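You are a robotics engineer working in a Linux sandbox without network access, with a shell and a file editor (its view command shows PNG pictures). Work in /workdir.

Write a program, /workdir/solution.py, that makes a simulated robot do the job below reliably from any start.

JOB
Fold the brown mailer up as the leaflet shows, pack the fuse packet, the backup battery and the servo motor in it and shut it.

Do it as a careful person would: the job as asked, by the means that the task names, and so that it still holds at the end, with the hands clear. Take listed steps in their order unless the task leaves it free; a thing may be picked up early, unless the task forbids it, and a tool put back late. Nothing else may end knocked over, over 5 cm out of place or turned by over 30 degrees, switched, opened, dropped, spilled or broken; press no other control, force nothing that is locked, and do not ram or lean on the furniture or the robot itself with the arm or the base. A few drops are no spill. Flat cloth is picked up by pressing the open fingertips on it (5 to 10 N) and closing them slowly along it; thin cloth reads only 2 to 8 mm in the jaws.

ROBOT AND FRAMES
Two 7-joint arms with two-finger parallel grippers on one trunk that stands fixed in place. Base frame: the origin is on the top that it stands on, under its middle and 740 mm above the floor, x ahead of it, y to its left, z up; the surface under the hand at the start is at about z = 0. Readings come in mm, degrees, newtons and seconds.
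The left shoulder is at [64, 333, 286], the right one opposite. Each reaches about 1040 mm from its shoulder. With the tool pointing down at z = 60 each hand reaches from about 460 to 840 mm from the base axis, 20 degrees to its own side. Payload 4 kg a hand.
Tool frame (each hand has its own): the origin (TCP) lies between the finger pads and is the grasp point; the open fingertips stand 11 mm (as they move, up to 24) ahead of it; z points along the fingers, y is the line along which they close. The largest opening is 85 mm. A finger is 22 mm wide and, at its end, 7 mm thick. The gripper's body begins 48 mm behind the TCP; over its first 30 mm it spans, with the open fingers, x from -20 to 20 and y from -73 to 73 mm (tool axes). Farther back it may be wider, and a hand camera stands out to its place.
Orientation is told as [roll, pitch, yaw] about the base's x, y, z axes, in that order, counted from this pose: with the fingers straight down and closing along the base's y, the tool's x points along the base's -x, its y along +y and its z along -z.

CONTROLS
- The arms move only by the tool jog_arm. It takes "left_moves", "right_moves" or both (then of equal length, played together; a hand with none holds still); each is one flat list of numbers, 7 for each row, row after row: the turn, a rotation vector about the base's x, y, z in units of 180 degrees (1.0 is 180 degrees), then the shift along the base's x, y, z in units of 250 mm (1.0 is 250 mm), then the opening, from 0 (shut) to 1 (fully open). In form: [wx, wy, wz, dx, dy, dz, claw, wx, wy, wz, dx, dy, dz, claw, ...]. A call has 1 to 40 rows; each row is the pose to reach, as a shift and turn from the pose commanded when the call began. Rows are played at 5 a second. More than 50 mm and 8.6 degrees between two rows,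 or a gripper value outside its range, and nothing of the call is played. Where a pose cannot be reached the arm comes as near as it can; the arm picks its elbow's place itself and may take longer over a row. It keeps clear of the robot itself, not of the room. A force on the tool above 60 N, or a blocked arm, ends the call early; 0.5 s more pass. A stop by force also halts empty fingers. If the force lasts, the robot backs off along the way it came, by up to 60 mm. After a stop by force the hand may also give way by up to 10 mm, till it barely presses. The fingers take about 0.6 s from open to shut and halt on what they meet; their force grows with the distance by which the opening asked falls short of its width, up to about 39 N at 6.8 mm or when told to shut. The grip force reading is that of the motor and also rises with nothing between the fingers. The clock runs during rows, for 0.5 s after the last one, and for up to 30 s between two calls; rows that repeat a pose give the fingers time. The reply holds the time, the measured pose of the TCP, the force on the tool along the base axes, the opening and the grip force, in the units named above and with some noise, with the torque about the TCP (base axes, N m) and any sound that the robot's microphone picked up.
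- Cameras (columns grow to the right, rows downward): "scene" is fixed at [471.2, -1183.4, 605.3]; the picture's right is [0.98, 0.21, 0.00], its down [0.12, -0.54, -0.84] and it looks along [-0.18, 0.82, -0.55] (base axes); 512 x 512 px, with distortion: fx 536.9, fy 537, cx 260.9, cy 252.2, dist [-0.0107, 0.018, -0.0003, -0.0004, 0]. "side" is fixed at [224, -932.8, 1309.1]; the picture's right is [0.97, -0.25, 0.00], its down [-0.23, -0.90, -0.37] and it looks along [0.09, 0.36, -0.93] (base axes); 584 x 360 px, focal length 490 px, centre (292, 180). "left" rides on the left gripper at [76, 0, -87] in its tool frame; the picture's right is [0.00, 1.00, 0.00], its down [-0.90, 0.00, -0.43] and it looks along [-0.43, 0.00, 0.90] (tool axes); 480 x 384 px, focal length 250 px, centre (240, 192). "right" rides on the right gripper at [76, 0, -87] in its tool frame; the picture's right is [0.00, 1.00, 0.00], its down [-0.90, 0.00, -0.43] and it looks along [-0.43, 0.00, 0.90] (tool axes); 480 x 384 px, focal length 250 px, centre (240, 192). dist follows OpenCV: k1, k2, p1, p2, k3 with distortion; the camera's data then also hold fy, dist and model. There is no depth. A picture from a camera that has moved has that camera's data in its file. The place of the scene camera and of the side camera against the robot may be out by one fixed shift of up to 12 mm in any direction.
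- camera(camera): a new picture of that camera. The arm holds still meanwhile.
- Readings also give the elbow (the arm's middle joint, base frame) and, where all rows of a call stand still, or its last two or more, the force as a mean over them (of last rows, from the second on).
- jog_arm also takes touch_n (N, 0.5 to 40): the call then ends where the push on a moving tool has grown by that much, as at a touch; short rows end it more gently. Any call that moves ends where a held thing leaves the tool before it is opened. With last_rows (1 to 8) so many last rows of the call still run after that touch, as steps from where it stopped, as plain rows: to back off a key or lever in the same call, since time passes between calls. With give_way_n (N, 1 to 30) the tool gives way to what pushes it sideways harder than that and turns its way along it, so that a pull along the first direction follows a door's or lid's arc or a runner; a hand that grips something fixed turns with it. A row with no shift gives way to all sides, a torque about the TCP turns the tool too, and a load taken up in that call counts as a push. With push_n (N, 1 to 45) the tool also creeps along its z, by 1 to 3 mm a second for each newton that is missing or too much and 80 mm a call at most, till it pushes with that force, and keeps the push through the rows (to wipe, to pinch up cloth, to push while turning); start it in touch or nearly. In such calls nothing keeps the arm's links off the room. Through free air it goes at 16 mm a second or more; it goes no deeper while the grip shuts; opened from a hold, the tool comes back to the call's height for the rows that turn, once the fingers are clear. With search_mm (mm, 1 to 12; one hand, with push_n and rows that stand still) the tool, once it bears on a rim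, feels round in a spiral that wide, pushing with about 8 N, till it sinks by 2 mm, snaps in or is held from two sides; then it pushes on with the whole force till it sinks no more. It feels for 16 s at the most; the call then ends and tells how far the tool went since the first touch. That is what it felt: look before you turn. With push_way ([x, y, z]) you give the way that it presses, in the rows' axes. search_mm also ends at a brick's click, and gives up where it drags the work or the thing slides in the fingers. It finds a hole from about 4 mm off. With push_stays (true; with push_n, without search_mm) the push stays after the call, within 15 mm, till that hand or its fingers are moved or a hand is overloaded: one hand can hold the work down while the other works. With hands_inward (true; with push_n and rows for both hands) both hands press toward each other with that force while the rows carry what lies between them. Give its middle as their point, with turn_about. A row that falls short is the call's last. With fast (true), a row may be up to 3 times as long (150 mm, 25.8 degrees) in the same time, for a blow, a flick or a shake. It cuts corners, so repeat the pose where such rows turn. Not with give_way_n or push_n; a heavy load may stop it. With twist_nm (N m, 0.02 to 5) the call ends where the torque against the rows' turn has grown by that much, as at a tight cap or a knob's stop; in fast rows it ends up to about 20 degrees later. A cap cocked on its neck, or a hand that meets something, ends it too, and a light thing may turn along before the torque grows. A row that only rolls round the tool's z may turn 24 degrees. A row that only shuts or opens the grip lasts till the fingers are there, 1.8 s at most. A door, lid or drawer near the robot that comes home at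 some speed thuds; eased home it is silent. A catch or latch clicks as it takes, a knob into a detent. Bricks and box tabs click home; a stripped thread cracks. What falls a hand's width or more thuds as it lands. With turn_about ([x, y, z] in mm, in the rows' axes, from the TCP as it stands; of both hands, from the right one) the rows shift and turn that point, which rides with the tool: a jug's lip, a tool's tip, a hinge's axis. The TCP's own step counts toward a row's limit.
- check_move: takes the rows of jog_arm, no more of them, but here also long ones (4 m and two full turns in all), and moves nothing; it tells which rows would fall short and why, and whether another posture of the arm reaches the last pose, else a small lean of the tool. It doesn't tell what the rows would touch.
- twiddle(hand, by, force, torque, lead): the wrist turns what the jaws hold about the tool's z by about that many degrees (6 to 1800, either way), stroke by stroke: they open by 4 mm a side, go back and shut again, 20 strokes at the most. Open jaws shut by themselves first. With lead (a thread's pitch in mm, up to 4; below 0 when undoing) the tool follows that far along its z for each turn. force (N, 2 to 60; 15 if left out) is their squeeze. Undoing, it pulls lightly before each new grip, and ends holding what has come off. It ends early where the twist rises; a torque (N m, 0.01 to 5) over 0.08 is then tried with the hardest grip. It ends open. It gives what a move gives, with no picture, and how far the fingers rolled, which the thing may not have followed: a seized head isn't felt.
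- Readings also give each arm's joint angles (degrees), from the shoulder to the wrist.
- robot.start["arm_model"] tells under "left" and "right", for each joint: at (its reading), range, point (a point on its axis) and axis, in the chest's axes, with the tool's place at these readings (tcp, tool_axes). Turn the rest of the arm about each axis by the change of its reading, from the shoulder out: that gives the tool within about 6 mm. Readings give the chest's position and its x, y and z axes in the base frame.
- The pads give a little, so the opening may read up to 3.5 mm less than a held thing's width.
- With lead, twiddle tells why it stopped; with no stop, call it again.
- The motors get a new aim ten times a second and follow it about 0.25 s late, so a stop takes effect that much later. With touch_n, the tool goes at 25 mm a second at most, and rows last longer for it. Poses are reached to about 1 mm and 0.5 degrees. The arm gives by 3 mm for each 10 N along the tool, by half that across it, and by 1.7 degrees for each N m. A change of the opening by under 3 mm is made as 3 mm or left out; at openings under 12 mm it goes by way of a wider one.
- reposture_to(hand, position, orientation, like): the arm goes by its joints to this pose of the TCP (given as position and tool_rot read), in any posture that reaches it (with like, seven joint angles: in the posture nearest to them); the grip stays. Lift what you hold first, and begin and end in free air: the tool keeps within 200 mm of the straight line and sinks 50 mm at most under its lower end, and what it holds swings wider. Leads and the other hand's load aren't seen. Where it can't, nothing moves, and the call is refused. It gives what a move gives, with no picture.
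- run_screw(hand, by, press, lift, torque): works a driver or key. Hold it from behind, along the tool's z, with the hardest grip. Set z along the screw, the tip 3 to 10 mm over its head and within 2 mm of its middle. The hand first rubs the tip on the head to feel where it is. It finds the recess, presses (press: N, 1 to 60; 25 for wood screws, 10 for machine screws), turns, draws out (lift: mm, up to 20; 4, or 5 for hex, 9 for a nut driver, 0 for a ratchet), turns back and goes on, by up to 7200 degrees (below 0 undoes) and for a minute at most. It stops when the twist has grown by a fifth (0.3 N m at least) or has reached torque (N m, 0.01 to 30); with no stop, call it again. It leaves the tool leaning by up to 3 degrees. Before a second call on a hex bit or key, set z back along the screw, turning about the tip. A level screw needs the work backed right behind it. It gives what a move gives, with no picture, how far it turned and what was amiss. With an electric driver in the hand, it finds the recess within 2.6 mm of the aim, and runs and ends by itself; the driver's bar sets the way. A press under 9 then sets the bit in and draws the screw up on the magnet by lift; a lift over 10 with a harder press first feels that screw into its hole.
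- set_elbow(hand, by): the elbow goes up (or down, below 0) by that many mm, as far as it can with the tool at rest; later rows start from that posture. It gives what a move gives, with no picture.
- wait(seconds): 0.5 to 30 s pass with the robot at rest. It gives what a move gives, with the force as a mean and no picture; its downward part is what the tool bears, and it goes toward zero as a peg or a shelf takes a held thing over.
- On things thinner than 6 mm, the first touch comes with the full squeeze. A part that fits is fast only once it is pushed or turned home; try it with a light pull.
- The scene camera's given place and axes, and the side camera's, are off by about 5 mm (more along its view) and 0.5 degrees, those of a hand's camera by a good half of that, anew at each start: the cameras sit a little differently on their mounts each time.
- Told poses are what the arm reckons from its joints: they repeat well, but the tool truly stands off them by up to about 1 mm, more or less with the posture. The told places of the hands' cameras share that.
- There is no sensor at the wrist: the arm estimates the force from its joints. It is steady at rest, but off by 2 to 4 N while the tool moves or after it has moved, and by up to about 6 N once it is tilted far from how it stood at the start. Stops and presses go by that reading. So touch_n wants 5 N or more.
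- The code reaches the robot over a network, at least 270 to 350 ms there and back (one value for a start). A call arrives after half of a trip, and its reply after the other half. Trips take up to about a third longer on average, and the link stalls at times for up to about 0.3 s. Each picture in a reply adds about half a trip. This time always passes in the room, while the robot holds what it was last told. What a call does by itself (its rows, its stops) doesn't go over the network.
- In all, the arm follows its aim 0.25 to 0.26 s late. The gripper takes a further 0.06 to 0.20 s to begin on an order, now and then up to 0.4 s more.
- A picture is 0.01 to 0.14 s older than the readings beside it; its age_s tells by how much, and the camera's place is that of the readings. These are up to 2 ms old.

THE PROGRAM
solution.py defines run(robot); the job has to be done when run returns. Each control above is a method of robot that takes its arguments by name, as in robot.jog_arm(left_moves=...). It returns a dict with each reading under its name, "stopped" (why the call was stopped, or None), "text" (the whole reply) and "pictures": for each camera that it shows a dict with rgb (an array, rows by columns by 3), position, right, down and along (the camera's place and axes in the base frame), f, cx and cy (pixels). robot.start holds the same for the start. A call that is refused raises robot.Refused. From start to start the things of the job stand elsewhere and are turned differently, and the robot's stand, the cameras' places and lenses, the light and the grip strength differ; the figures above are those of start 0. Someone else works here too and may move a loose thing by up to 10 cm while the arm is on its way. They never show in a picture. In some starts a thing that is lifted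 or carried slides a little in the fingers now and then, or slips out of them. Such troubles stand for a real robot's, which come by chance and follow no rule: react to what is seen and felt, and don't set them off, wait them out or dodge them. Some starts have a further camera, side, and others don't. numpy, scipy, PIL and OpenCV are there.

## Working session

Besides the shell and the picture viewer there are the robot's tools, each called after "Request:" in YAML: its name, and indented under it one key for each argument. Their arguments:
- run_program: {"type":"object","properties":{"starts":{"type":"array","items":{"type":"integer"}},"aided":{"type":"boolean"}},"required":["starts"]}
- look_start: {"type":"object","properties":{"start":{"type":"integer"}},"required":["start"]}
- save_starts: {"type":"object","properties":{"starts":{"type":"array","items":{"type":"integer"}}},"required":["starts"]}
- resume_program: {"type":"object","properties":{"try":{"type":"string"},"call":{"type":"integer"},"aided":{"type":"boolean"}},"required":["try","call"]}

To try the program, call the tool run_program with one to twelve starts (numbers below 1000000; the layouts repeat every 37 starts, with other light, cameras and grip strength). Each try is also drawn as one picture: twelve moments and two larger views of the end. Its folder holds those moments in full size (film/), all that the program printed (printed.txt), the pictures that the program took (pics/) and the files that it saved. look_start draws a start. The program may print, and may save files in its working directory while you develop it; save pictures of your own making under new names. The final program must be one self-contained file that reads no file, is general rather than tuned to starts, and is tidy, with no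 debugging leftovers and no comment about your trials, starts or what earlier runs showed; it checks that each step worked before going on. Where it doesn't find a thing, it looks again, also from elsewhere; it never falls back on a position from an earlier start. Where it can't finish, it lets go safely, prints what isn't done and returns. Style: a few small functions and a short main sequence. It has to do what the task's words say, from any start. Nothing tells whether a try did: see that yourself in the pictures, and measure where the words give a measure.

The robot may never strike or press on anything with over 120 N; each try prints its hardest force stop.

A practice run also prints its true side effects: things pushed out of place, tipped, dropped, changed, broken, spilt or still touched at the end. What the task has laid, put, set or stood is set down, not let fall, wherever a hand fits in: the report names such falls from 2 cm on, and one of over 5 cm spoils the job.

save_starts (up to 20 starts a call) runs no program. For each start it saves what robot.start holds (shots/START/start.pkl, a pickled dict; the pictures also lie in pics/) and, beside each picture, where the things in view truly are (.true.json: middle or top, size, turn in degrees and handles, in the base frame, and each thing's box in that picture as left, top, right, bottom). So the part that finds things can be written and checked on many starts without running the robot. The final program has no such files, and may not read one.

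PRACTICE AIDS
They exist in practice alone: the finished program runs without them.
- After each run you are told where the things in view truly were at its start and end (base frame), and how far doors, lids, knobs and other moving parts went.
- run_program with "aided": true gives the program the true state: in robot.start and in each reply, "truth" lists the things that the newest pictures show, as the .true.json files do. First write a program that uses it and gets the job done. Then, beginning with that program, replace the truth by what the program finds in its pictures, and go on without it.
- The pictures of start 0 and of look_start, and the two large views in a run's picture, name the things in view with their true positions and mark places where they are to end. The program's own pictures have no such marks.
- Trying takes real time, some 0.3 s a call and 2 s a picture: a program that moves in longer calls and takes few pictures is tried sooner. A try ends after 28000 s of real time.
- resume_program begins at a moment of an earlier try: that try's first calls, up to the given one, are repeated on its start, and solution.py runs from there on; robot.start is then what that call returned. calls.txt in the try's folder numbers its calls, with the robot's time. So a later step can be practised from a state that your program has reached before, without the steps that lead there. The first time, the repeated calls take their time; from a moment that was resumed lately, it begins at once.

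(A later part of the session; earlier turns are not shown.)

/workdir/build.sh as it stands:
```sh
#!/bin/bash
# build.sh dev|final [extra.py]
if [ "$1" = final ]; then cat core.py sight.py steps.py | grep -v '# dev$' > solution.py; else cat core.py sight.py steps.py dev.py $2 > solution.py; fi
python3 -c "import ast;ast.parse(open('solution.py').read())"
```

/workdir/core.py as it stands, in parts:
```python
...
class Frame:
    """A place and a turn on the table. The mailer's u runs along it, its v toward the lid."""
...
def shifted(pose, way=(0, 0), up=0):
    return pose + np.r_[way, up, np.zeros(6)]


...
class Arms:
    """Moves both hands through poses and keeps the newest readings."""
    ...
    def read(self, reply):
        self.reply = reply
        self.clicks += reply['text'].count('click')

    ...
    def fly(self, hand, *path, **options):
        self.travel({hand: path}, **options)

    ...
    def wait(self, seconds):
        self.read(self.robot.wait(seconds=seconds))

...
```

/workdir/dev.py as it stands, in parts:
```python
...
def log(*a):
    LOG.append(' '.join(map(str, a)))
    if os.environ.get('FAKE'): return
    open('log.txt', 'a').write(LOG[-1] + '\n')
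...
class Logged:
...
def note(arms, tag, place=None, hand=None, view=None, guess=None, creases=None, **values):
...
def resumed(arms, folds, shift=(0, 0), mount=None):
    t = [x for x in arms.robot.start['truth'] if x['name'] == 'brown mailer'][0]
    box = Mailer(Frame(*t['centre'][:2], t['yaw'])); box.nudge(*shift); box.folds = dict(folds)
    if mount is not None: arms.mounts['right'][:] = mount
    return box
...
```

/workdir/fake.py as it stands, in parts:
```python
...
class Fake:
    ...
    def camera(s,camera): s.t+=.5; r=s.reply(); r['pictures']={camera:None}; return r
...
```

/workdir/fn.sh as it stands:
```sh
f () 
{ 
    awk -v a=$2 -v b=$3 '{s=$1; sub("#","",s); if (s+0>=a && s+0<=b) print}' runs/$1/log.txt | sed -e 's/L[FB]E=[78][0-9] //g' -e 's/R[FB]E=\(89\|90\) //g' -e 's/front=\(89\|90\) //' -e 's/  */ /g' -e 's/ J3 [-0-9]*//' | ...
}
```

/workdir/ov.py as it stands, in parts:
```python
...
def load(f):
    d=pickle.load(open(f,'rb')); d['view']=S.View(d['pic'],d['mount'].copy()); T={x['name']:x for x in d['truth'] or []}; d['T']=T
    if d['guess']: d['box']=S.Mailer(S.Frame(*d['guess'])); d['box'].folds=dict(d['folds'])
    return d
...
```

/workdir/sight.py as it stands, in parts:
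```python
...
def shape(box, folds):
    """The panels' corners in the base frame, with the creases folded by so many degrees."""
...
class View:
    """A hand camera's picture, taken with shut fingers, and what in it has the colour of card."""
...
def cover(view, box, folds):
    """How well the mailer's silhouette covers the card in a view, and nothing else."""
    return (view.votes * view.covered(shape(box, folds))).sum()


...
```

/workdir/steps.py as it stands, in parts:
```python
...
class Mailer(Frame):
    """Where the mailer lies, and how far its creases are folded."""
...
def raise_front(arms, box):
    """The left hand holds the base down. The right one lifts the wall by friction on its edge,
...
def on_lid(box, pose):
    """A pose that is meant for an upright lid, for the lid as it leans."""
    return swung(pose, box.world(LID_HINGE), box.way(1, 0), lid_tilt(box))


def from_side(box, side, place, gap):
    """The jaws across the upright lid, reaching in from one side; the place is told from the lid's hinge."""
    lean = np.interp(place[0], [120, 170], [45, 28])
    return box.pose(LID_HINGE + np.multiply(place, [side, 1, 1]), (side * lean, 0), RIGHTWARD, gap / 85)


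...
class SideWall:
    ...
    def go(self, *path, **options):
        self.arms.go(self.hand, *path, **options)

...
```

```bash
cd /workdir; . ./fn.sh; f 074_start51 240 254 260; f 074_start52 238 251 260; f 074_start50 40 56; sed -n 55,62p runs/074_start50/calls.txt; grep -E '^(5[6-9]|6[01]|8[0-4]|10[2-6]) ' runs/074_start50/joints.txt; for d in runs/07[234]_start*; do echo ${d##*_} $(grep -A2 -E ' curl ' $d/log.txt | grep -E 'pinch|left the' | sed -E 's/.*left the tool.*/X/; s/.*(LFE=[0-9]+).*(RFE=[0-9]+).*/\1 \2;/'); done
```

```text
#240 t558 inspect err[1.5 1. 0.7] share=0.93 | back=89 LFE=90 LIW=86 LWT=94 RIW=92 RWT=87
#240 t558 packed err[-9.1 4.2 0. ] name=servo motor score=0.58
#242 t560 inspect err[1.2 1.2 0.6] share=0.94 | LFE=90 LIW=86 LWT=94 RIW=92 RWT=87
#245 t570 pinch gap=3.2 | back=89 LBE=90 LFE=90 LIW=86 LOW=90 LWT=93 RIW=92
#249 t580 wing err[-11.4 6.3 9.6] tilt 2 | front=91 LBE=90 LFE=90 LIW=86 LOW=90 LWT=93 RIW=86 RLW=80 ROW=90 RWT=93 | r [ 64 55 115] F[15 1 -1] gap 24.0
#253 t586 confirm err[ 2.9 -1.5 -0.4] tilt 1 margin=2054.13 | back=91 LBE=90 LFE=90 LIW=86 LOW=90 LWT=93 lid=4 RLW=44
#238 t552 inspect err[ 1.9 -0.1 0.2] share=0.91 | back=89 LFE=90 LIW=85 LWT=94 RIW=94 RWT=85
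#238 t552 packed err[-10.9 1.1 -1. ] name=servo motor score=0.63
#240 t554 inspect err[1.9 0.2 0.2] share=0.92 | LFE=90 LIW=85 LWT=94 RIW=94 RWT=85
#243 t564 pinch gap=2.9 | back=89 LBE=90 LFE=90 LIW=85 LOW=90 LWT=94 RIW=94
#247 t575 wing err[0.4 1.5 0.2] | LBE=90 LFE=90 LIW=85 LOW=90 LWT=94 RLW=170 RWT=85 | r [ 59 56 112] F[2 1 0] gap 9.2
#251 t581 confirm err[1.9 0.2 0.2] margin=1935.56 | back=90 LBE=90 LFE=90 LIW=86 LOW=90 LWT=94 RLW=97
#41 t79 gripped name=servo motor gap=35.9
#43 t84 set name=servo motor gap=35.9 z=5.89
#47 t90 locate err[ 0.1 -4.5 0. ] name=fuse packet score=0.71
#47 t90 locate err[-1.8 -3.8 0. ] name=backup battery score=0.61
#47 t90 locate err[ -0.3 -12.6 84. ] name=servo motor score=0.56
#49 t95 inspect err[2.7 1.5 0. ] share=0.82 | 
#52 t104 dragged err[ 2.4 -6.3 6. ] short=70.39 | 
#55 t107 inspect err[2.4 1.7 0.1] share=0.88 | 
55 107.4 s camera
56 111.9 s jog_arm
57 116.7 s jog_arm
58 118.8 s jog_arm
59 121.1 s jog_arm
60 122.9 s jog_arm
61 124.4 s jog_arm
62 125.8 s jog_arm
56 [72, 8, -5, 100, 7, 64, -34] [83, 277, 703] [-36, 24, 26, 131, -22, 30, -54] [197, -437, 669]
57 [70, 62, 1, 67, -12, 17, -76] [189, -17, 486] [-43, 32, 18, 133, -30, 19, -47] [220, -488, 641]
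58 [70, 63, 1, 67, -12, 16, -76] [191, -20, 479] [-43, 32, 18, 133, -30, 19, -47] [220, -488, 641]
59 [70, 63, 1, 69, -12, 12, -75] [190, -21, 479] [-43, 32, 18, 133, -30, 19, -47] [220, -488, 641]
60 [70, 63, 1, 69, -12, 12, -76] [190, -21, 479] [-45, 34, 15, 133, -32, 17, -46] [222, -499, 635]
61 [71, 62, 2, 69, -12, 12, -76] [187, -21, 480] [-42, 34, 16, 134, -32, 16, -48] [230, -490, 636]
80 [71, 62, 3, 67, -15, 17, -74] [186, -19, 484] [-46, 32, 13, 132, -22, 18, -55] [213, -494, 642]
81 [71, 63, 2, 67, -15, 15, -73] [188, -22, 478] [-46, 32, 13, 132, -22, 18, -55] [213, -494, 642]
82 [71, 63, 2, 68, -16, 13, -73] [186, -22, 479] [-46, 32, 13, 132, -22, 18, -55] [213, -494, 642]
83 [71, 63, 2, 68, -16, 13, -73] [186, -22, 478] [-47, 34, 12, 132, -24, 16, -54] [216, -504, 636]
84 [71, 63, 3, 68, -16, 13, -73] [185, -22, 479] [-44, 33, 13, 133, -24, 15, -56] [225, -494, 636]
102 [75, 8, -2, 100, 6, 64, -34] [80, 278, 703] [-40, 24, 20, 129, -16, 30, -59] [189, -444, 670]
103 [71, 62, 3, 66, -15, 17, -74] [187, -19, 484] [-45, 32, 13, 131, -23, 18, -53] [214, -494, 641]
104 [70, 63, 2, 67, -15, 16, -73] [190, -21, 478] [-45, 32, 13, 131, -23, 18, -53] [214, -494, 641]
105 [71, 63, 2, 68, -15, 13, -73] [189, -22, 477] [-45, 32, 13, 131, -23, 18, -53] [214, -494, 641]
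106 [71, 63, 2, 68, -15, 13, -73] [189, -22, 477] [-46, 34, 11, 132, -24, 16, -53] [218, -503, 635]
start37 LFE=83 RFE=82; LFE=84 RFE=90;
start38 LFE=84 RFE=83; LFE=84 RFE=90;
start39 LFE=78 RFE=82; LFE=66 RFE=90;
start40 LFE=83 RFE=83; LFE=66 RFE=90;
start41 LFE=83 RFE=83; LFE=83 RFE=90;
start42 LFE=85 RFE=82; LFE=68 RFE=90;
start43 LFE=84 RFE=80; LFE=66 RFE=90;
start44 LFE=84 RFE=84; LFE=66 RFE=90;
start45 LFE=79 RFE=82; LFE=84 RFE=90;
start46
start47 LFE=80 RFE=84; LFE=67 RFE=90;
start48 LFE=80 RFE=83; X LFE=64 RFE=90;
start49 LFE=82 RFE=83; X LFE=65 RFE=90;
start50 LFE=77 RFE=85; LFE=62 RFE=90;
start51 LFE=79 RFE=83; LFE=78 RFE=90;
start52 LFE=79 RFE=84; X LFE=66 RFE=90;
start53 LFE=84 RFE=83; LFE=66 RFE=90;
start54 LFE=82 RFE=84; LFE=57 RFE=90;
start55 LFE=80 RFE=81; X LFE=67 RFE=90;
start56 LFE=83 RFE=82; X LFE=55 RFE=90;
```

```bash
cd /workdir; cat x1.py; cat > x2.py <<'EOF'
def run(robot):
    robot = Logged(robot); arms = Arms(robot)
    box = resumed(arms, {})
    real = robot.r
    class P:
        start = real.start; Refused = real.Refused
        def __getattr__(s, n):
            f = getattr(real, n)
            def c(**k):
                r = f(**k)
                if 'left_ft_force' in r: log(n, {a: b for a, b in k.items() if 'moves' not in a}, 'L', r['left_position'], r['left_ft_force'], r['left_wrist_torque'], 'R', r['right_position'], r['right_ft_force'], r['stopped'])
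                if n == 'jog_arm' and ('push_n' in k): 
                    real.camera(camera='scene')
                return r
            return c
    robot.r = P()
    try: raise_front(arms, box)
    except Unfinished as e: log(e)
EOF
./build.sh dev x2.py
```

```text
def do_job(arms):
    log(arms.reply['left_joint angles'], arms.reply['left_elbow'], arms.reply['left_position'])
    folds = dict.fromkeys(PANELS, 90); folds.update({'base': 0, 'lid': 0, 'tuck': 68, 'right wing': 96, 'left wing': 0})
    box = resumed(arms, folds, mount=[0.1,0.1,0,-0.3,-0.8,-1.7,-0.2])
    arms.robot.camera(camera='scene')
    arms.go('right', with_claw(arms.aim['right'], .5), rest=2); arms.fly('right', raised(arms.aim['right'], 100))
    clear_hands(arms)
    get_ready(arms)
    bring(arms, box, FOR_LID, before_box)
    inspect(arms, box, lambda box: over_wing(box, 1), ['right wing'], 'right', held=True) if 0 else 0
    arms.fly('right', box.pose((190, -40, 140), (20, 0), RIGHTWARD), box.pose((190, -20, 235), (20, 0), RIGHTWARD))
    inspect(arms, box, across_lid, ['tuck'], held=True)
    arms.fly('right', box.pose((150, -50, 200), (15, 0), RIGHTWARD))
    insist('folding the left wing', fold_wing, arms, box, -1)
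    insist('shutting the lid', shut_lid, arms, box)
```

Request:
resume_program:
  try: "runs/074_start50"
  call: 53
  aided: true

```text
start 50: the program ran to its end; ended at 157 s after 18 calls; force stops 0; side effects: none; picture: runs/075_start50/film.png
truly, at the start (base frame, mm): brown mailer middle [239.0, -376.0, 2.0], turned -50.0 degrees; fuse packet middle [545.0, -521.0, 9.0], turned 40.0 degrees; brown mailer inside top [242.0, -373.0, 3.0], turned -50.0 degrees; backup battery middle [431.0, -678.0, 9.0], turned -41.0 degrees; servo motor middle [476.0, -577.0, 9.0], turned -93.0 degrees; leaflet middle [580.0, -153.0, 133.0], turned -45.0 degrees; brown mailer right inner wall middle [367.0, -528.0, 2.0], turned to 0.0 degrees (shut 90.0, open 0.0); brown mailer right wall top middle [345.0, -502.0, 2.0], turned to 0.0 degrees (shut 90.0, open 0.0); brown mailer right back ear middle [384.0, -412.0, 2.0], turned to 0.0 degrees (shut 90.0, open 0.0); brown mailer right outer wall middle [322.0, -475.0, 2.0], turned to -0.0 degrees (shut 90.0, open 0.0); brown mailer right lid wing middle [445.0, -347.0, 2.0], turned to 0.0 degrees (shut 90.0, open 0.0); brown mailer right front ear middle [249.0, -524.0, 2.0], turned to -0.0 degrees (shut 90.0, open 0.0); brown mailer tuck flap middle [438.0, -209.0, 2.0], turned to -0.0 degrees (shut 90.0, open 0.0); brown mailer back wall middle [307.0, -319.0, 2.0], turned to -0.0 degrees (shut 90.0, open 0.0); brown mailer lid middle [374.0, -262.0, 2.0], turned to -0.0 degrees (shut 90.0, open 0.0); model arm forearm middle [820.0, -670.0, 213.0], turned to -0.0 degrees (shut -15.0, open 95.0)
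truly, at the end (base frame, mm): brown mailer middle [282.0, -438.0, 2.0], turned -43.0 degrees; fuse packet middle [580.0, -553.0, 9.0], turned 45.0 degrees; brown mailer inside top [285.0, -435.0, 3.0], turned -43.0 degrees; backup battery middle [442.0, -690.0, 9.0], turned -135.0 degrees; servo motor middle [527.0, -608.0, 9.0], turned -135.0 degrees; brown mailer right front ear middle [328.0, -566.0, 31.0], turned to -9.0 degrees (shut 90.0, open 0.0); brown mailer front wall middle [242.0, -482.0, 33.0], turned to 85.7 degrees (shut 90.0, open 0.0); brown mailer right outer wall middle [378.0, -526.0, 2.0], turned to 0.0 degrees (shut 90.0, open 0.0); brown mailer right wall top middle [404.0, -550.0, 2.0], turned to -0.0 degrees (shut 90.0, open 0.0); brown mailer left lid wing middle [321.0, -233.0, 2.0], turned to 0.2 degrees (shut 90.0, open 0.0); brown mailer right back ear middle [430.0, -455.0, 2.0], turned to 0.3 degrees (shut 90.0, open 0.0); brown mailer left back ear middle [253.0, -292.0, 2.0], turned to 0.0 degrees (shut 90.0, open 0.0); brown mailer back wall middle [343.0, -372.0, 2.0], turned to 0.0 degrees (shut 90.0, open 0.0); brown mailer right inner wall middle [429.0, -573.0, 2.0], turned to -0.0 degrees (shut 90.0, open 0.0); pink cloth middle [146.0, -24.0, 17.0], its own corners [[87.0, -79.0, 1.0], [165.0, -61.0, 1.0], [229.0, 74.0, 1.0], [116.0, 59.0, 6.0]], 26% lying open; brown mailer left inner wall middle [136.0, -303.0, 2.0], turned to -0.0 degrees (shut 90.0, open 0.0)
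truly, parts that move: brown mailer right inner wall turns from 90 (shut) to 0 (open) degrees: 0 at the start, 0 to 0 on the way, -0 at the end; brown mailer right wall top turns from 90 (shut) to 0 (open) degrees: 0 at the start, 0 to 0 on the way, -0 at the end; brown mailer right back ear turns from 90 (shut) to 0 (open) degrees: 0 at the start, 0 to 0.3 on the way, 0.3 at the end; brown mailer right outer wall turns from 90 (shut) to 0 (open) degrees: -0 at the start, -0 to 0.2 on the way, 0 at the end; brown mailer right lid wing turns from 90 (shut) to 0 (open) degrees: 0 at the start, 0 to 0.2 on the way, 0.1 at the end; brown mailer right front ear turns from 90 (shut) to 0 (open) degrees: -0 at the start, -21.8 to 0.2 on the way, -9 at the end; brown mailer tuck flap turns from 90 (shut) to 0 (open) degrees: -0 at the start, -0 to -0 on the way, -0 at the end; brown mailer back wall turns from 90 (shut) to 0 (open) degrees: -0 at the start, -0 to -0 on the way, 0 at the end
```

```bash
cd /workdir; cut -c1-260 runs/075_start50/log.txt; ls runs/075_start50/pics; ls runs/074_start50/film runs/074_start50
```

```text
jog_arm {} L [181.4, -53.8, 303.3] [0.1, -3.3, -1.3] [0.42, 0.06, 0.02] R [329.1, -499.3, 184.3] [-1.2, 2.0, 0.2] None
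#2 t107 inspect err[ 4.  -2.3 -0.2] share=0.64 | 
jog_arm {} L [181.4, -53.7, 303.5] [0.0, -3.7, -1.2] [0.48, 0.04, 0.03] R [234.5, -580.3, 83.6] [-0.5, 2.0, 0.0] None
jog_arm {} L [320.9, -415.6, 36.0] [-1.6, -1.7, -1.6] [0.07, 0.1, -0.01] R [234.4, -580.0, 32.9] [-0.6, 1.2, 0.4] None
jog_arm {'touch_n': 6} L [321.5, -416.4, 24.9] [-0.9, -0.6, -0.1] [-0.05, 0.12, -0.07] R [234.4, -580.1, 33.1] [-0.6, 1.3, 0.5] stopped in row 6 (left hand): the force on the tool changed by as much as was asked; the commanded pose now lies on the row's line, 
jog_arm {'push_n': 27, 'push_stays': True, 'push_way': [0, 0, -1]} L [321.0, -416.7, 23.4] [0.7, 10.9, 27.6] [0.09, 0.11, -0.03] R [234.5, -580.1, 33.4] [-0.7, 1.2, 0.5] None
jog_arm {'touch_n': 6} L [321.0, -416.9, 23.4] [0.8, 10.8, 27.6] [0.09, 0.11, -0.03] R [234.3, -580.1, 23.9] [-0.7, 2.3, 0.4] stopped in row 5 (right hand): the force on the tool changed by as much as was asked; the commanded pose now lies on the row's line, a
jog_arm {'push_n': 17, 'push_way': [np.float64(0.6923994781640248), np.float64(0.7215143537298382), 0]} L [322.6, -416.6, 23.1] [2.5, 11.9, 27.2] [-0.08, 0.27, -0.15] R [242.4, -578.3, 24.2] [-9.5, -13.6, 0.7] None
#8 t126 edge err[ 6.9 -1.   0.8]  |  | r [  75 -120    0] F[  3 -16   1] gap 0.0 J3 16 o[33 35  4]
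jog_arm {'push_n': 17, 'push_way': [np.float64(0.6923994781640248), np.float64(0.7215143537298382), 0]} L [322.7, -416.6, 23.1] [2.7, 11.6, 26.9] [-0.07, 0.26, -0.2] R [265.0, -552.9, 80.8] [-5.4, -5.8, 8.7] None
#9 t131 lifted err[ 6.9 -1.   0.8]  | front=64 | r [ 74 -85  57] F[ 0 -8  9] gap 0.0 J3 27
jog_arm {} L [322.6, -416.8, 23.1] [2.4, 11.1, 26.8] [-0.07, 0.23, -0.19] R [300.8, -505.6, 51.0] [-9.0, -1.9, 8.2] None
wait {'seconds': 10} L [322.9, -417.1, 23.5] [2.7, 10.3, 26.6] [-0.09, 0.24, -0.19] R [301.4, -505.2, 49.6] [-6.5, -1.5, 5.6] None
#11 t146 over err[ 7.6 -1.7  0.8]  | front=144 LFE=-22 RFE=-22
jog_arm {} L [322.9, -417.3, 23.5] [2.6, 10.2, 26.5] [-0.1, 0.21, -0.19] R [263.0, -545.0, 114.3] [-1.2, 3.1, -0.7] None
jog_arm {} L [228.3, -159.4, 170.6] [0.3, -2.5, -1.6] [0.21, 0.19, -0.04] R [263.0, -545.0, 114.2] [-0.7, 3.2, -0.7] None
jog_arm {} L [228.5, -159.9, 170.3] [0.4, -2.4, -1.6] [0.15, 0.17, -0.07] R [330.0, -494.8, 184.0] [-1.8, 1.6, -1.4] None
#15 t156 inspect err[ 4.  -5.1 -0.5] share=0.62 front=83.51 | front=86 RFE=-9
071_right.json
071_right.png
078_scene.json
078_scene.png
081_scene.json
081_scene.png
083_scene.json
083_scene.png
091_right.json
091_right.png
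runs/074_start50:
calls.txt
film
film.png
joints.txt
log.txt
pics
printed.txt
solution.py
v011.pkl
v020.pkl
v029.pkl
v036.pkl
v038.pkl
v049.pkl
v055.pkl
v078.pkl
v101.pkl
v114.pkl
v116.pkl
v123.pkl
v143.pkl
v145.pkl
v152.pkl
v161.pkl
v163.pkl
v170.pkl
v180.pkl
v183.pkl
v193.pkl
v196.pkl
v200.pkl
v223.pkl
v230.pkl
v234.pkl
v257.pkl
v259.pkl
v268.pkl
v270.pkl
v272.pkl
v281.pkl
v283.pkl
v285.pkl
v294.pkl
v296.pkl
v307.pkl
v311.pkl
v322.pkl
v325.pkl
v336.pkl
v340.pkl
v352.pkl

runs/074_start50/film:
00_0s.png
01_42s.png
02_67s.png
03_112s.png
04_143s.png
05_203s.png
06_256s.png
07_359s.png
08_451s.png
09_624s.png
10_741s.png
11_854s.png
```

```bash
cd /workdir; cat > x2.py <<'EOF'
def run(robot):
    robot = Logged(robot); arms = Arms(robot)
    def show():
        r = arms.reply; log('L', r['left_position'], r['left_ft_force'], r['left_wrist_torque'], r['left_elbow'], 'R', r['right_position'], r['right_ft_force'], r['right_elbow'], r['stopped'])
    show()
    inward = np.array([.692, .7215])
    arms.wait(.5); show()
    for i in range(4):
        try: arms.go('right', shifted(arms.aim['right'], 2.75 * inward), step=3, rest=1, push_n=17, push_way=[*inward, 0])
        except Unfinished as e: log(e)
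        show()
    robot.camera(camera='scene'); robot.camera(camera='left');  robot.camera(camera='right')
EOF
./build.sh dev x2.py
```

```text
(no output)
```

Request:
resume_program:
  try: "runs/074_start50"
  call: 60
  aided: true

```text
start 50: the program ran to its end; ended at 131 s after 8 calls; force stops 1, the hardest at 60 N; side effects: spares mailer is still touched; picture: runs/076_start50/film.png
truly, at the start (base frame, mm): brown mailer middle [239.0, -376.0, 2.0], turned -50.0 degrees; fuse packet middle [545.0, -521.0, 9.0], turned 40.0 degrees; brown mailer inside top [242.0, -373.0, 3.0], turned -50.0 degrees; backup battery middle [431.0, -678.0, 9.0], turned -41.0 degrees; servo motor middle [476.0, -577.0, 9.0], turned -93.0 degrees; leaflet middle [580.0, -153.0, 133.0], turned -45.0 degrees; brown mailer right inner wall middle [367.0, -528.0, 2.0], turned to 0.0 degrees (shut 90.0, open 0.0); brown mailer right wall top middle [345.0, -502.0, 2.0], turned to 0.0 degrees (shut 90.0, open 0.0); brown mailer right back ear middle [384.0, -412.0, 2.0], turned to 0.0 degrees (shut 90.0, open 0.0); brown mailer right outer wall middle [322.0, -475.0, 2.0], turned to -0.0 degrees (shut 90.0, open 0.0); brown mailer right lid wing middle [445.0, -347.0, 2.0], turned to 0.0 degrees (shut 90.0, open 0.0); brown mailer right front ear middle [249.0, -524.0, 2.0], turned to -0.0 degrees (shut 90.0, open 0.0); brown mailer tuck flap middle [438.0, -209.0, 2.0], turned to -0.0 degrees (shut 90.0, open 0.0); brown mailer back wall middle [307.0, -319.0, 2.0], turned to -0.0 degrees (shut 90.0, open 0.0); brown mailer lid middle [374.0, -262.0, 2.0], turned to -0.0 degrees (shut 90.0, open 0.0); model arm forearm middle [820.0, -670.0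, 213.0], turned to -0.0 degrees (shut -15.0, open 95.0)
truly, at the end (base frame, mm): brown mailer middle [284.0, -436.0, 2.0], turned -42.0 degrees; fuse packet middle [580.0, -553.0, 9.0], turned 45.0 degrees; brown mailer inside top [287.0, -434.0, 3.0], turned -42.0 degrees; backup battery middle [442.0, -690.0, 9.0], turned -135.0 degrees; servo motor middle [527.0, -608.0, 9.0], turned -135.0 degrees; brown mailer back wall middle [344.0, -371.0, 2.0], turned to 0.0 degrees (shut 90.0, open 0.0); brown mailer right front ear middle [314.0, -582.0, 2.0], turned to 0.2 degrees (shut 90.0, open 0.0); brown mailer front wall middle [224.0, -502.0, 2.0], turned to 0.0 degrees (shut 90.0, open 0.0); brown mailer right back ear middle [432.0, -453.0, 2.0], turned to 0.4 degrees (shut 90.0, open 0.0); brown mailer right outer wall middle [380.0, -524.0, 2.0], turned to 0.1 degrees (shut 90.0, open 0.0); brown mailer lid middle [403.0, -306.0, 2.0], turned to -0.0 degrees (shut 90.0, open 0.0); brown mailer left back ear middle [254.0, -291.0, 2.0], turned to 0.0 degrees (shut 90.0, open 0.0); brown mailer right wall top middle [406.0, -548.0, 2.0], turned to -0.0 degrees (shut 90.0, open 0.0); brown mailer left outer wall middle [188.0, -349.0, 2.0], turned to 0.3 degrees (shut 90.0, open 0.0); brown mailer right lid wing middle [485.0, -380.0, 2.0], turned to 0.2 degrees (shut 90.0, open 0.0); brown mailer right inner wall middle [431.0, -571.0, 2.0], turned to -0.0 degrees (shut 90.0, open 0.0)
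truly, parts that move: brown mailer right inner wall turns from 90 (shut) to 0 (open) degrees: 0 at the start, 0 to 0 on the way, -0 at the end; brown mailer right wall top turns from 90 (shut) to 0 (open) degrees: 0 at the start, 0 to 0 on the way, -0 at the end; brown mailer right back ear turns from 90 (shut) to 0 (open) degrees: 0 at the start, 0 to 0.4 on the way, 0.4 at the end; brown mailer right outer wall turns from 90 (shut) to 0 (open) degrees: -0 at the start, -0 to 0.1 on the way, 0.1 at the end; brown mailer right lid wing turns from 90 (shut) to 0 (open) degrees: 0 at the start, 0 to 0.2 on the way, 0.2 at the end; brown mailer right front ear turns from 90 (shut) to 0 (open) degrees: -0 at the start, -0 to 0.2 on the way, 0.2 at the end; brown mailer tuck flap turns from 90 (shut) to 0 (open) degrees: -0 at the start, -0 to -0 on the way, -0 at the end; brown mailer back wall turns from 90 (shut) to 0 (open) degrees: -0 at the start, -0 to 0.1 on the way, 0 at the end
```

```bash
cd /workdir; cut -c1-260 runs/076_start50/log.txt; ls runs/076_start50/pics; python3 - <<'EOF'
import cv2,glob,numpy as np
fs=sorted(glob.glob('runs/076_start50/pics/*.png'))[-3:]
ims=[cv2.imread(f) for f in fs]; ims=[cv2.resize(i,(int(i.shape[1]*480/i.shape[0]),480)) for i in ims]
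cv2.imwrite('v/a.png',np.hstack(ims))
EOF
```

```text
L [320.0, -421.8, 23.4] [2.2, 9.9, 26.3] [0.15, 0.26, -0.11] [189.9, -21.0, 479.0] R [231.7, -583.5, 24.0] [-0.5, 2.1, 0.5] [222.1, -499.0, 635.0] stopped in row 5 (right hand): the force on the tool changed by as much as was asked; the commanded pose now lies
L [320.0, -421.9, 23.4] [2.4, 9.7, 26.4] [0.16, 0.28, -0.11] [189.9, -21.0, 479.0] R [231.8, -583.6, 24.2] [-0.4, 2.2, 0.5] [222.1, -499.0, 635.0] None
L [320.5, -421.9, 23.4] [2.4, 9.5, 26.1] [-0.02, 0.35, -0.03] [189.1, -21.0, 478.9] R [237.9, -580.2, 23.9] [-12.3, -9.1, 1.8] [230.9, -489.9, 635.1] None
L [320.9, -421.5, 23.5] [2.4, 11.1, 27.2] [0.0, 0.26, -0.13] [189.1, -21.0, 478.9] R [240.6, -579.8, 23.8] [-10.9, -9.8, 0.6] [231.9, -489.0, 635.2] None
L [321.3, -421.5, 23.5] [2.4, 10.8, 27.3] [-0.05, 0.27, -0.07] [189.0, -21.0, 477.9] R [242.3, -579.4, 23.7] [-10.7, -12.2, 0.0] [234.1, -487.1, 635.1] None
   #5 jog_arm ['stopped in row 2 (left hand): the force on the tool passed its limit at 60 N (the readings are from after the stop); the commanded pose is now the measured one']
a hand was held up (stopped in row 2 (left hand): the force on the tool passed its limit at 60 N (the readings are from after the stop); the commanded pose is now the measured one)
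L [321.8, -422.5, 26.1] [-0.7, -2.0, -1.4] [0.09, 0.21, 0.0] [189.1, -20.0, 480.1] R [244.4, -579.0, 23.9] [-0.5, 1.9, 0.2] [235.1, -485.0, 636.0] stopped in row 2 (left hand): the force on the tool passed its limit at 60 N (the readings are from after the sto
087_scene.json
087_scene.png
088_left.json
088_left.png
089_right.json
089_right.png
```

View /workdir/v/a.png

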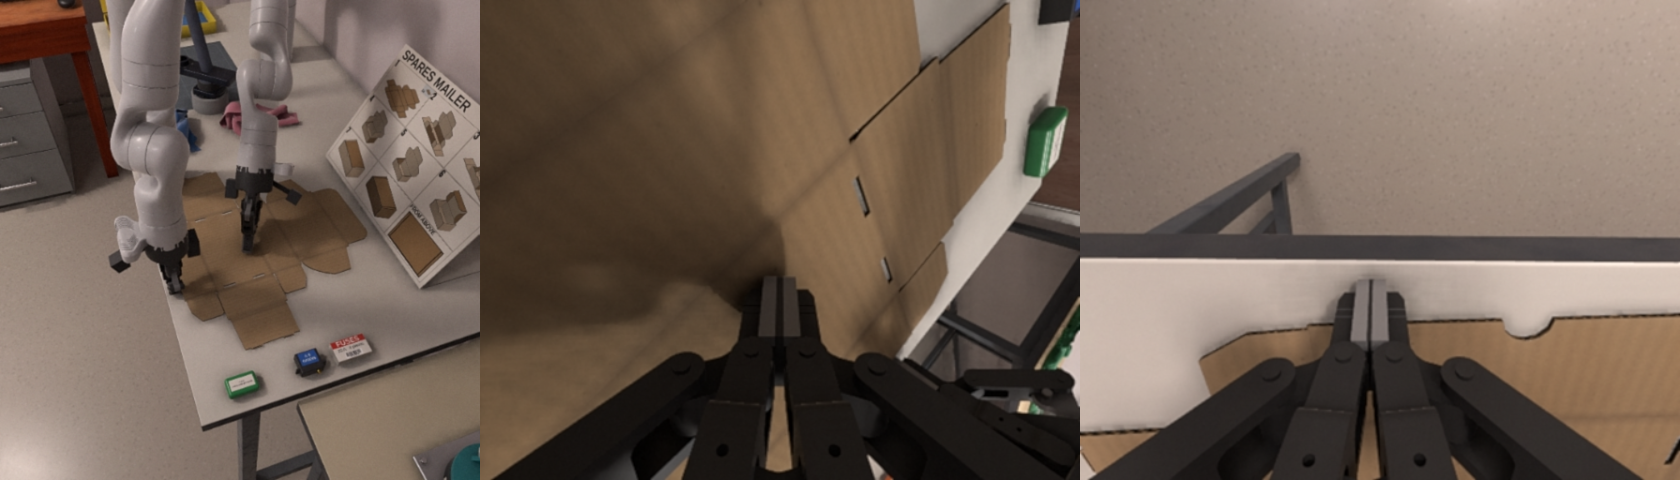

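```bash
cd /workdir; python3 - <<'EOF'
import pickle
d=pickle.load(open('runs/074_start51/v242.pkl','rb')); print(d['place'], d['folds'], d['mount'])
open('x2.py','w').write('''
def run(robot):
    robot = Logged(robot); arms = Arms(robot)
    box = Mailer(Frame(*%r)); box.folds = %r
    side, hand = 1, 'right'
    arms.aim['left'][6] = 0
    def jaws(u, front, back):
        return on_lid(box, from_side(box, side, (u, -(front + back) / 2, 48), front - back))
    arms.fly(hand, jaws(170, 40, -5), jaws(170, -28, -73), jaws(133, -28, -73))
    robot.camera(camera='scene'); arms.wait(.5)
    note(arms, 'start', box, hand=hand)
    for p in [(132, -5, -50), (129, 15, -30), (122.5, 23.5, -24), (116, 32, -18), (109, 34, -16), (101, 36, -14), (94, 38, -12), (85, 35.5, -9.5), (76, 33, -7)]:
        arms.go(hand, jaws(*p), step=15)
        robot.camera(camera='right')
        robot.camera(camera='scene')
        note(arms, str(p), box, hand=hand)
''' % ([float(x) for x in d['place']], {k: float(v) for k, v in d['folds'].items()}))
EOF
./build.sh dev x2.py
```

```text
(np.float64(409.3041635006111), np.float64(-298.79218248382693), -50.63074148556386) {'front': 90, 'left front ear': 90, 'right front ear': 90, 'back': 90, 'lid': 0, 'left back ear': 90, 'right back ear': 90, 'right wall': 90, 'right inner wall': 90, 'right rim': 90, 'left wall': 90, 'left inner wall': 90, 'left rim': 90} [-5.10584324e-02 -7.71720469e-03  1.51716390e-03  1.04132426e+00
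 -6.44702197e-02 -2.75989846e+00 -1.38506245e-01]
```

Request:
resume_program:
  try: "runs/074_start51"
  call: 245
  aided: true

```text
start 51: the program ran to its end; ended at 593 s after 30 calls; force stops 0; side effects: spares mailer front is still touched; spares mailer right dust is still touched; picture: runs/077_start51/film.png
truly, at the start (base frame, mm): brown mailer middle [242.0, -384.0, 2.0], turned -37.0 degrees; fuse packet middle [429.0, -658.0, 9.0], turned 7.0 degrees; brown mailer inside top [245.0, -381.0, 3.0], turned -37.0 degrees; backup battery middle [511.0, -369.0, 9.0], turned -111.0 degrees; servo motor middle [329.0, -632.0, 9.0], turned -10.0 degrees; brown mailer right inner wall middle [401.0, -504.0, 2.0], turned to 0.0 degrees (shut 90.0, open 0.0); brown mailer right wall top middle [374.0, -483.0, 2.0], turned to 0.0 degrees (shut 90.0, open 0.0); brown mailer right outer wall middle [346.0, -462.0, 2.0], turned to -0.0 degrees (shut 90.0, open 0.0); brown mailer right back ear middle [391.0, -387.0, 2.0], turned to 0.0 degrees (shut 90.0, open 0.0); brown mailer right front ear middle [285.0, -526.0, 2.0], turned to -0.0 degrees (shut 90.0, open 0.0); brown mailer right lid wing middle [437.0, -309.0, 2.0], turned to 0.0 degrees (shut 90.0, open 0.0); leaflet middle [585.0, -159.0, 133.0], turned -47.0 degrees; brown mailer back wall middle [296.0, -313.0, 2.0], turned to -0.0 degrees (shut 90.0, open 0.0); brown mailer tuck flap middle [400.0, -176.0, 2.0], turned to -0.0 degrees (shut 90.0, open 0.0); brown mailer front wall middle [189.0, -454.0, 2.0], turned to 0.0 degrees (shut 90.0, open 0.0); brown mailer left lid wing middle [261.0, -176.0, 2.0], turned to 0.0 degrees (shut 90.0, open 0.0)
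truly, at the end (base frame, mm): brown mailer middle [409.0, -296.0, 3.0], turned -48.0 degrees; fuse packet middle [371.0, -255.0, 12.0], turned 42.0 degrees; brown mailer inside top [412.0, -293.0, 5.0], turned -48.0 degrees; backup battery middle [443.0, -332.0, 14.0], turned -136.0 degrees; servo motor middle [416.0, -290.0, 14.0], turned -138.0 degrees; brown mailer right lid wing middle [484.0, -352.0, 115.0], turned to 72.8 degrees (shut 90.0, open 0.0); brown mailer front wall middle [366.0, -334.0, 34.0], turned to 90.8 degrees (shut 90.0, open 0.0); brown mailer left wall top middle [344.0, -225.0, 64.0], turned to 93.2 degrees (shut 90.0, open 0.0); brown mailer left inner wall middle [347.0, -228.0, 33.0], turned to 86.2 degrees (shut 90.0, open 0.0); brown mailer right wall top middle [472.0, -366.0, 68.0], turned to 89.8 degrees (shut 90.0, open 0.0); brown mailer left outer wall middle [342.0, -223.0, 33.0], turned to 89.6 degrees (shut 90.0, open 0.0); brown mailer right back ear middle [495.0, -345.0, 34.0], turned to 89.5 degrees (shut 90.0, open 0.0); brown mailer right outer wall middle [475.0, -368.0, 36.0], turned to 89.6 degrees (shut 90.0, open 0.0); brown mailer left back ear middle [367.0, -204.0, 31.0], turned to 89.5 degrees (shut 90.0, open 0.0); brown mailer lid middle [437.0, -268.0, 120.0], turned to 15.4 degrees (shut 90.0, open 0.0); brown mailer left lid wing middle [363.0, -186.0, 118.0], turned to 0.2 degrees (shut 90.0, open 0.0)
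truly, parts that move: brown mailer right inner wall turns from 90 (shut) to 0 (open) degrees: 0 at the start, 0 to 126.7 on the way, 92.4 at the end; brown mailer right wall top turns from 90 (shut) to 0 (open) degrees: 0 at the start, -1.5 to 89.8 on the way, 89.8 at the end; brown mailer right outer wall turns from 90 (shut) to 0 (open) degrees: -0 at the start, -0 to 90.5 on the way, 89.6 at the end; brown mailer right back ear turns from 90 (shut) to 0 (open) degrees: 0 at the start, -35.1 to 151.2 on the way, 89.5 at the end; brown mailer right front ear turns from 90 (shut) to 0 (open) degrees: -0 at the start, -21.7 to 149.4 on the way, 89.5 at the end; brown mailer right lid wing turns from 90 (shut) to 0 (open) degrees: 0 at the start, -0.7 to 72.8 on the way, 72.8 at the end; brown mailer back wall turns from 90 (shut) to 0 (open) degrees: -0 at the start, -0 to 149.9 on the way, 89.8 at the end; brown mailer tuck flap turns from 90 (shut) to 0 (open) degrees: -0 at the start, -0 to 8.2 on the way, 1 at the end
```

```bash
cd /workdir; sed -e 's/[LR][FB]E=90 //g' -e 's/LIW=[0-9]* //; s/LOW=90 //; s/LWT=[0-9]* //' runs/077_start51/log.txt | cut -c1-220
```

```text
#3 t574 start err[ 2.9 -1.5 -0.4]  | back=89 front=90 RWT=87 | r [133 111 113] F[ 2 -1 -2] gap 44.8 J3 24
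#6 t575 (132, -5, -50) err[ 2.9 -1.5 -0.4]  | back=90 front=90 RLW=3 ROW=90 RWT=87 | r [133  87 113] F[ 2  0 -3] gap 44.8 J3 24
#9 t577 (129, 15, -30) err[ 3.7 -2.1 -1.4]  | front=91 lid=12 RLW=10 ROW=90 RWT=87 | r [129  67 113] F[ 3  3 -1] gap 44.4 J3 24
#12 t579 (122.5, 23.5, -24) err[ 3.1 -2.9 -1.4] tilt 1  | front=91 lid=16 RLW=16 ROW=90 RWT=87 | r [124  60 113] F[ 5  2 -2] gap 47.6 J3 24
#15 t582 (116, 32, -18) err[ 3.1 -2.9 -1.4] tilt 1  | front=91 lid=20 RLW=20 ROW=90 RWT=87 | r [117  52 113] F[ 5  3 -2] gap 50.8 J3 25
#18 t584 (109, 34, -16) err[ 2.3 -2.3 -0.4] tilt 1  | front=91 lid=20 RLW=24 ROW=90 RWT=87 | r [111  50 113] F[ 5  2 -2] gap 51.2 J3 25
#21 t585 (101, 36, -14) err[ 1.7 -3.  -0.4] tilt 1  | front=91 lid=21 RLW=30 ROW=90 RWT=87 | r [104  49 113] F[ 7  2 -1] gap 52.0 J3 25
#24 t587 (94, 38, -12) err[-0.5 -2.5 -0.4] tilt 1  | front=91 lid=21 RLW=36 ROW=90 RWT=87 | r [ 99  46 113] F[11  2 -1] gap 52.4 J3 25
#27 t590 (85, 35.5, -9.5) err[-2.8 -0.6  1.6] tilt 1  | front=91 lid=20 RLW=46 ROW=90 RWT=89 | r [ 92  45 114] F[14  2 -1] gap 47.6 J3 25
#30 t592 (76, 33, -7) err[-2.4  1.5  2.6] tilt 1  | front=91 lid=15 RLW=73 ROW=90 RWT=90 | r [ 80  45 113] F[10  0 -2] gap 44.8 J3 25
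```

```bash
cd /workdir; sed -i 's/for p in \[.*\]:/for p in [(132,-5,-50), (131,20,-32), (129,31,-25), (127,42,-18), (120,46,-15), (112,50,-13), (104,47,-12), (95,44,-12), (85, 38, -9.5), (76, 33, -7), (63,19,-3), (58,8,-1.5)]:/; /camera=.right/d' x2.py; ./build.sh dev x2.py
```

```text
(no output)
```

Request:
resume_program:
  try: "runs/074_start51"
  call: 245
  aided: true

```text
start 51: the program ran to its end; ended at 596 s after 27 calls; force stops 0; side effects: spares mailer front is still touched; spares mailer lid is still touched; spares mailer right dust is still touched; picture: runs/078_start51/film.png
truly, at the start (base frame, mm): brown mailer middle [242.0, -384.0, 2.0], turned -37.0 degrees; fuse packet middle [429.0, -658.0, 9.0], turned 7.0 degrees; brown mailer inside top [245.0, -381.0, 3.0], turned -37.0 degrees; backup battery middle [511.0, -369.0, 9.0], turned -111.0 degrees; servo motor middle [329.0, -632.0, 9.0], turned -10.0 degrees; brown mailer right inner wall middle [401.0, -504.0, 2.0], turned to 0.0 degrees (shut 90.0, open 0.0); brown mailer right wall top middle [374.0, -483.0, 2.0], turned to 0.0 degrees (shut 90.0, open 0.0); brown mailer right outer wall middle [346.0, -462.0, 2.0], turned to -0.0 degrees (shut 90.0, open 0.0); brown mailer right back ear middle [391.0, -387.0, 2.0], turned to 0.0 degrees (shut 90.0, open 0.0); brown mailer right front ear middle [285.0, -526.0, 2.0], turned to -0.0 degrees (shut 90.0, open 0.0); brown mailer right lid wing middle [437.0, -309.0, 2.0], turned to 0.0 degrees (shut 90.0, open 0.0); leaflet middle [585.0, -159.0, 133.0], turned -47.0 degrees; brown mailer back wall middle [296.0, -313.0, 2.0], turned to -0.0 degrees (shut 90.0, open 0.0); brown mailer tuck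 flap middle [400.0, -176.0, 2.0], turned to -0.0 degrees (shut 90.0, open 0.0); brown mailer front wall middle [189.0, -454.0, 2.0], turned to 0.0 degrees (shut 90.0, open 0.0); brown mailer left lid wing middle [261.0, -176.0, 2.0], turned to 0.0 degrees (shut 90.0, open 0.0)
truly, at the end (base frame, mm): brown mailer middle [410.0, -301.0, 2.0], turned -50.0 degrees; fuse packet middle [374.0, -258.0, 12.0], turned 39.0 degrees; brown mailer inside top [413.0, -298.0, 3.0], turned -50.0 degrees; backup battery middle [443.0, -339.0, 12.0], turned -139.0 degrees; servo motor middle [418.0, -295.0, 12.0], turned -141.0 degrees; brown mailer right lid wing middle [493.0, -315.0, 121.0], turned to 169.4 degrees (shut 90.0, open 0.0); brown mailer left front ear middle [325.0, -248.0, 32.0], turned to 89.5 degrees (shut 90.0, open 0.0); brown mailer front wall middle [366.0, -337.0, 33.0], turned to 89.9 degrees (shut 90.0, open 0.0); brown mailer left wall top middle [350.0, -227.0, 64.0], turned to 93.2 degrees (shut 90.0, open 0.0); brown mailer left inner wall middle [352.0, -230.0, 33.0], turned to 86.1 degrees (shut 90.0, open 0.0); brown mailer lid middle [456.0, -263.0, 121.0], turned to -0.8 degrees (shut 90.0, open 0.0); brown mailer left outer wall middle [347.0, -225.0, 33.0], turned to 89.6 degrees (shut 90.0, open 0.0); brown mailer right wall top middle [471.0, -374.0, 65.0], turned to 86.7 degrees (shut 90.0, open 0.0); brown mailer tuck flap middle [457.0, -262.0, 204.0], turned to 0.9 degrees (shut 90.0, open 0.0); brown mailer right inner wall middle [469.0, -371.0, 34.0], turned to 92.6 degrees (shut 90.0, open 0.0); brown mailer right outer wall middle [473.0, -376.0, 33.0], turned to 89.6 degrees (shut 90.0, open 0.0)
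truly, parts that move: brown mailer right inner wall turns from 90 (shut) to 0 (open) degrees: 0 at the start, 0 to 92.6 on the way, 92.6 at the end; brown mailer right wall top turns from 90 (shut) to 0 (open) degrees: 0 at the start, 0 to 86.9 on the way, 86.7 at the end; brown mailer right outer wall turns from 90 (shut) to 0 (open) degrees: -0 at the start, -0 to 89.6 on the way, 89.6 at the end; brown mailer right back ear turns from 90 (shut) to 0 (open) degrees: 0 at the start, 0 to 0 on the way, 0 at the end; brown mailer right front ear turns from 90 (shut) to 0 (open) degrees: -0 at the start, -0 to -0 on the way, -0 at the end; brown mailer right lid wing turns from 90 (shut) to 0 (open) degrees: 0 at the start, -0.3 to 169.4 on the way, 169.4 at the end; brown mailer back wall turns from 90 (shut) to 0 (open) degrees: -0 at the start, -0 to 89.9 on the way, 89.9 at the end; brown mailer tuck flap turns from 90 (shut) to 0 (open) degrees: -0 at the start, -0 to 0.9 on the way, 0.9 at the end
```

```bash
cd /workdir; sed -e 's/[LR][FB]E=90 //g' -e 's/LIW=[0-9]* //; s/[LR]OW=90 //g; s/LWT=[0-9]* //' runs/078_start51/log.txt | cut -c1-220
```

```text
#3 t574 start err[ 2.9 -1.5 -0.4]  | back=89 front=90 RWT=87 | r [133 111 113] F[ 3  1 -3] gap 44.8 J3 24
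#5 t575 (132, -5, -50) err[ 2.9 -1.5 -0.4]  | back=90 front=90 RLW=3 RWT=87 | r [132  87 112] F[ 2  0 -2] gap 44.8 J3 25
#7 t576 (131, 20, -32) err[ 3.7 -2.1 -1.4] tilt 1  | front=91 RIW=92 RLW=12 RWT=87 | r [131  66 112] F[ 3  2 -2] gap 51.6 J3 25
#9 t578 (129, 31, -25) err[ 3.7 -2.1 -1.4] tilt 2  | front=91 RIW=92 RLW=18 RWT=87 | r [129  57 112] F[ 3  3 -2] gap 56.4 J3 25
#11 t580 (127, 42, -18) err[ 4.5 -2.8 -1.4] tilt 2  | front=91 RIW=92 RLW=27 RWT=87 | r [127  48 112] F[ 4  1 -3] gap 60.8 J3 25
#13 t582 (120, 46, -15) err[ 3.7 -2.1 -1.4] tilt 2  | front=91 RIW=92 RLW=40 RWT=87 | r [121  44 113] F[ 6  2 -3] gap 60.8 J3 24
#15 t584 (112, 50, -13) err[ 2.9 -1.5 -0.4] tilt 2  | front=91 lid=15 RIW=92 RLW=57 RWT=87 | r [113  41 112] F[ 6  3 -4] gap 64.8 J3 24
#17 t586 (104, 47, -12) err[ 2.1 -0.9 -0.4] tilt 1  | front=91 lid=12 RIW=92 RLW=76 RWT=87 | r [105  42 112] F[ 6  1 -2] gap 59.6 J3 26
#19 t588 (95, 44, -12) err[ 2.1 -0.9 -0.4]  | front=90 lid=11 RIW=92 RLW=95 RWT=87 | r [ 96  44 112] F[ 5 -1 -2] gap 57.2 J3 25
#21 t590 (85, 38, -9.5) err[ 1.4 -0.2  0.6]  | front=90 lid=6 RIW=92 RLW=114 RWT=87 | r [ 86  44 112] F[ 5  0 -2] gap 48.0 J3 25
#23 t592 (76, 33, -7) err[ 1.4 -0.2  0.6]  | front=90 lid=2 RIW=92 RLW=127 RWT=87 | r [ 77  46 112] F[ 4 -2 -2] gap 40.4 J3 25
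#25 t594 (63, 19, -3) err[ 1.4 -0.2  0.6]  | front=90 lid=-2 RIW=93 RLW=150 RWT=87 | r [ 63  52 111] F[ 5 -2 -2] gap 22.4 J3 25
#27 t596 (58, 8, -1.5) err[ 2.1 -0.9  0.6]  | front=90 RIW=93 RLW=169 RWT=87 | r [ 58  56 112] F[ 4 -2 -4] gap 10.4 J3 25
```

```bash
cd /workdir; cat > t6.py <<'EOF'
import pickle,glob,sys,numpy as np
exec(open('core.py').read()+open('sight.py').read())
for f in sorted(glob.glob('runs/%s_start*/v*.pkl'%sys.argv[1])):
    d=pickle.load(open(f,'rb'))
    if d['tag']!='confirm': continue
    v=View(d['pic'],d['mount']); box=Frame(*d['guess']); c=d['creases'][0]
    key={'tuck':'tuck flap','left wing':'left lid wing','right wing':'right lid wing'}[c]
    t=[x['now'] for x in d['truth'] if x['name']=='brown mailer '+key]
    s=np.array([cover(v,box,{**d['folds'],c:a}) for a in range(0,121,12)])
    print(f[14:16],c[:5],np.round(t),(s-s.max()).round().astype(int))
EOF
python3 t6.py 074
```

```text
49 right [98.] [-1756 -1377  -803  -270   -22   -46     0     0     0     0     0]
49 tuck [64.] [-521    0  -14  -38  -38  -39 -140 -464 -816 -869 -731]
49 left  [96.] [-1764 -1825 -1795 -1710 -1540 -1273  -851  -294   -44     0     0]
50 right [98.] [-2181 -1669 -1138  -498   -38   -26     0     0     0     0     0]
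50 tuck [64.] [-1033  -387     0  -110  -110  -110  -175  -466  -814  -871  -764]
50 left  [97.] [-1733 -1825 -1766 -1692 -1493 -1224  -794  -137     0    -8    -8]
51 right [44.] [-2064 -1647 -1170  -546  -119     0   -10   -10   -10   -10   -10]
51 tuck [67.] [-1242  -545   -97   -97   -97   -94     0  -325  -690  -660  -553]
51 left  [95.] [-1828 -1875 -1861 -1784 -1622 -1317  -960  -350   -70     0     0]
52 right [97.] [-1936 -1496  -942  -383    -7   -43     0     0     0     0     0]
52 tuck [68.] [-782 -172    0  -49  -49  -49 -116 -416 -764 -823 -707]
52 left  [95.] [-1698 -1708 -1711 -1583 -1426 -1125  -662     0   -24   -81   -81]
53 right [97.] [-1823 -1375  -879  -355   -12   -53     0     0     0     0     0]
53 tuck [68.] [-549    0  -50  -50  -50  -47 -198 -533 -894 -918 -776]
53 left  [96.] [-1759 -1784 -1784 -1650 -1513 -1190  -787   -66     0   -24   -24]
55 right [97.] [-2122 -1696 -1142  -599   -72   -39     0     0     0     0     0]
55 tuck [68.] [-695 -219    0  -51  -51  -47 -121 -476 -821 -800 -688]
55 left  [97.] [-1654 -1718 -1643 -1571 -1358 -1066  -628     0   -42   -58   -58]
56 right [98.] [-1706 -1300  -781  -229    -6   -41     0     0     0     0     0]
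56 tuck [64.] [-497    0 -134 -134 -134 -146 -290 -613 -850 -744 -648]
56 left  [98.] [-1936 -1906 -1327  -596   -86     0  -181  -667  -799  -845  -845]
```

```bash
cd /workdir; cat ov.py; python3 ov.py v/a.png 3 0.9 runs/074_start51/v253.pkl runs/074_start52/v251.pkl runs/074_start52/v266.pkl runs/074_start51/v282.pkl runs/074_start56/v278.pkl runs/074_start56/v264.pkl
```

```text
"""overlay of the fit on pickled views: ov.py out.png cols scale file..."""
import sys, pickle, numpy as np, cv2, os
os.environ['FAKE']='1'
import solution as S, mont
def load(f):
    d=pickle.load(open(f,'rb')); d['view']=S.View(d['pic'],d['mount'].copy()); T={x['name']:x for x in d['truth'] or []}; d['T']=T
    if d['guess']: d['box']=S.Mailer(S.Frame(*d['guess'])); d['box'].folds=dict(d['folds'])
    return d
def draw(view,place,folds,k=2):
    im=cv2.resize(np.uint8(view.picture['rgb']),None,fx=k,fy=k,interpolation=cv2.INTER_CUBIC)
    if place is None: return im
    C=S.shape(place,folds)
    n,nrm,e,pl=view.outline(C,3); P=view.pixels((S.EDGE_POINTS@np.vstack(C))[n])
    for p,q,nn,a in zip(P,e,nrm,pl):
        ok=a>.45 and abs((p-q)@nn+view.mount[6])<1.5
        cv2.circle(im,tuple(np.int32((p+.5)*k)),2,(0,255,0) if ok else (255,0,0),-1)
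    return im
if __name__=='__main__':
    ims=[];L=[]
    for f in sys.argv[4:]:
        d=load(f)
        if d['guess']:
            place,folds,share=S.measure(d['view'],d['box'],d['creases'],False); ims.append(draw(d['view'],place,folds)); L.append(f[5:]+' %.2f'%share)
        else: ims.append(draw(d['view'],None,None)); L.append(f[5:])
    mont.montage(ims,sys.argv[1],int(sys.argv[2]),float(sys.argv[3]),labels=L)
```

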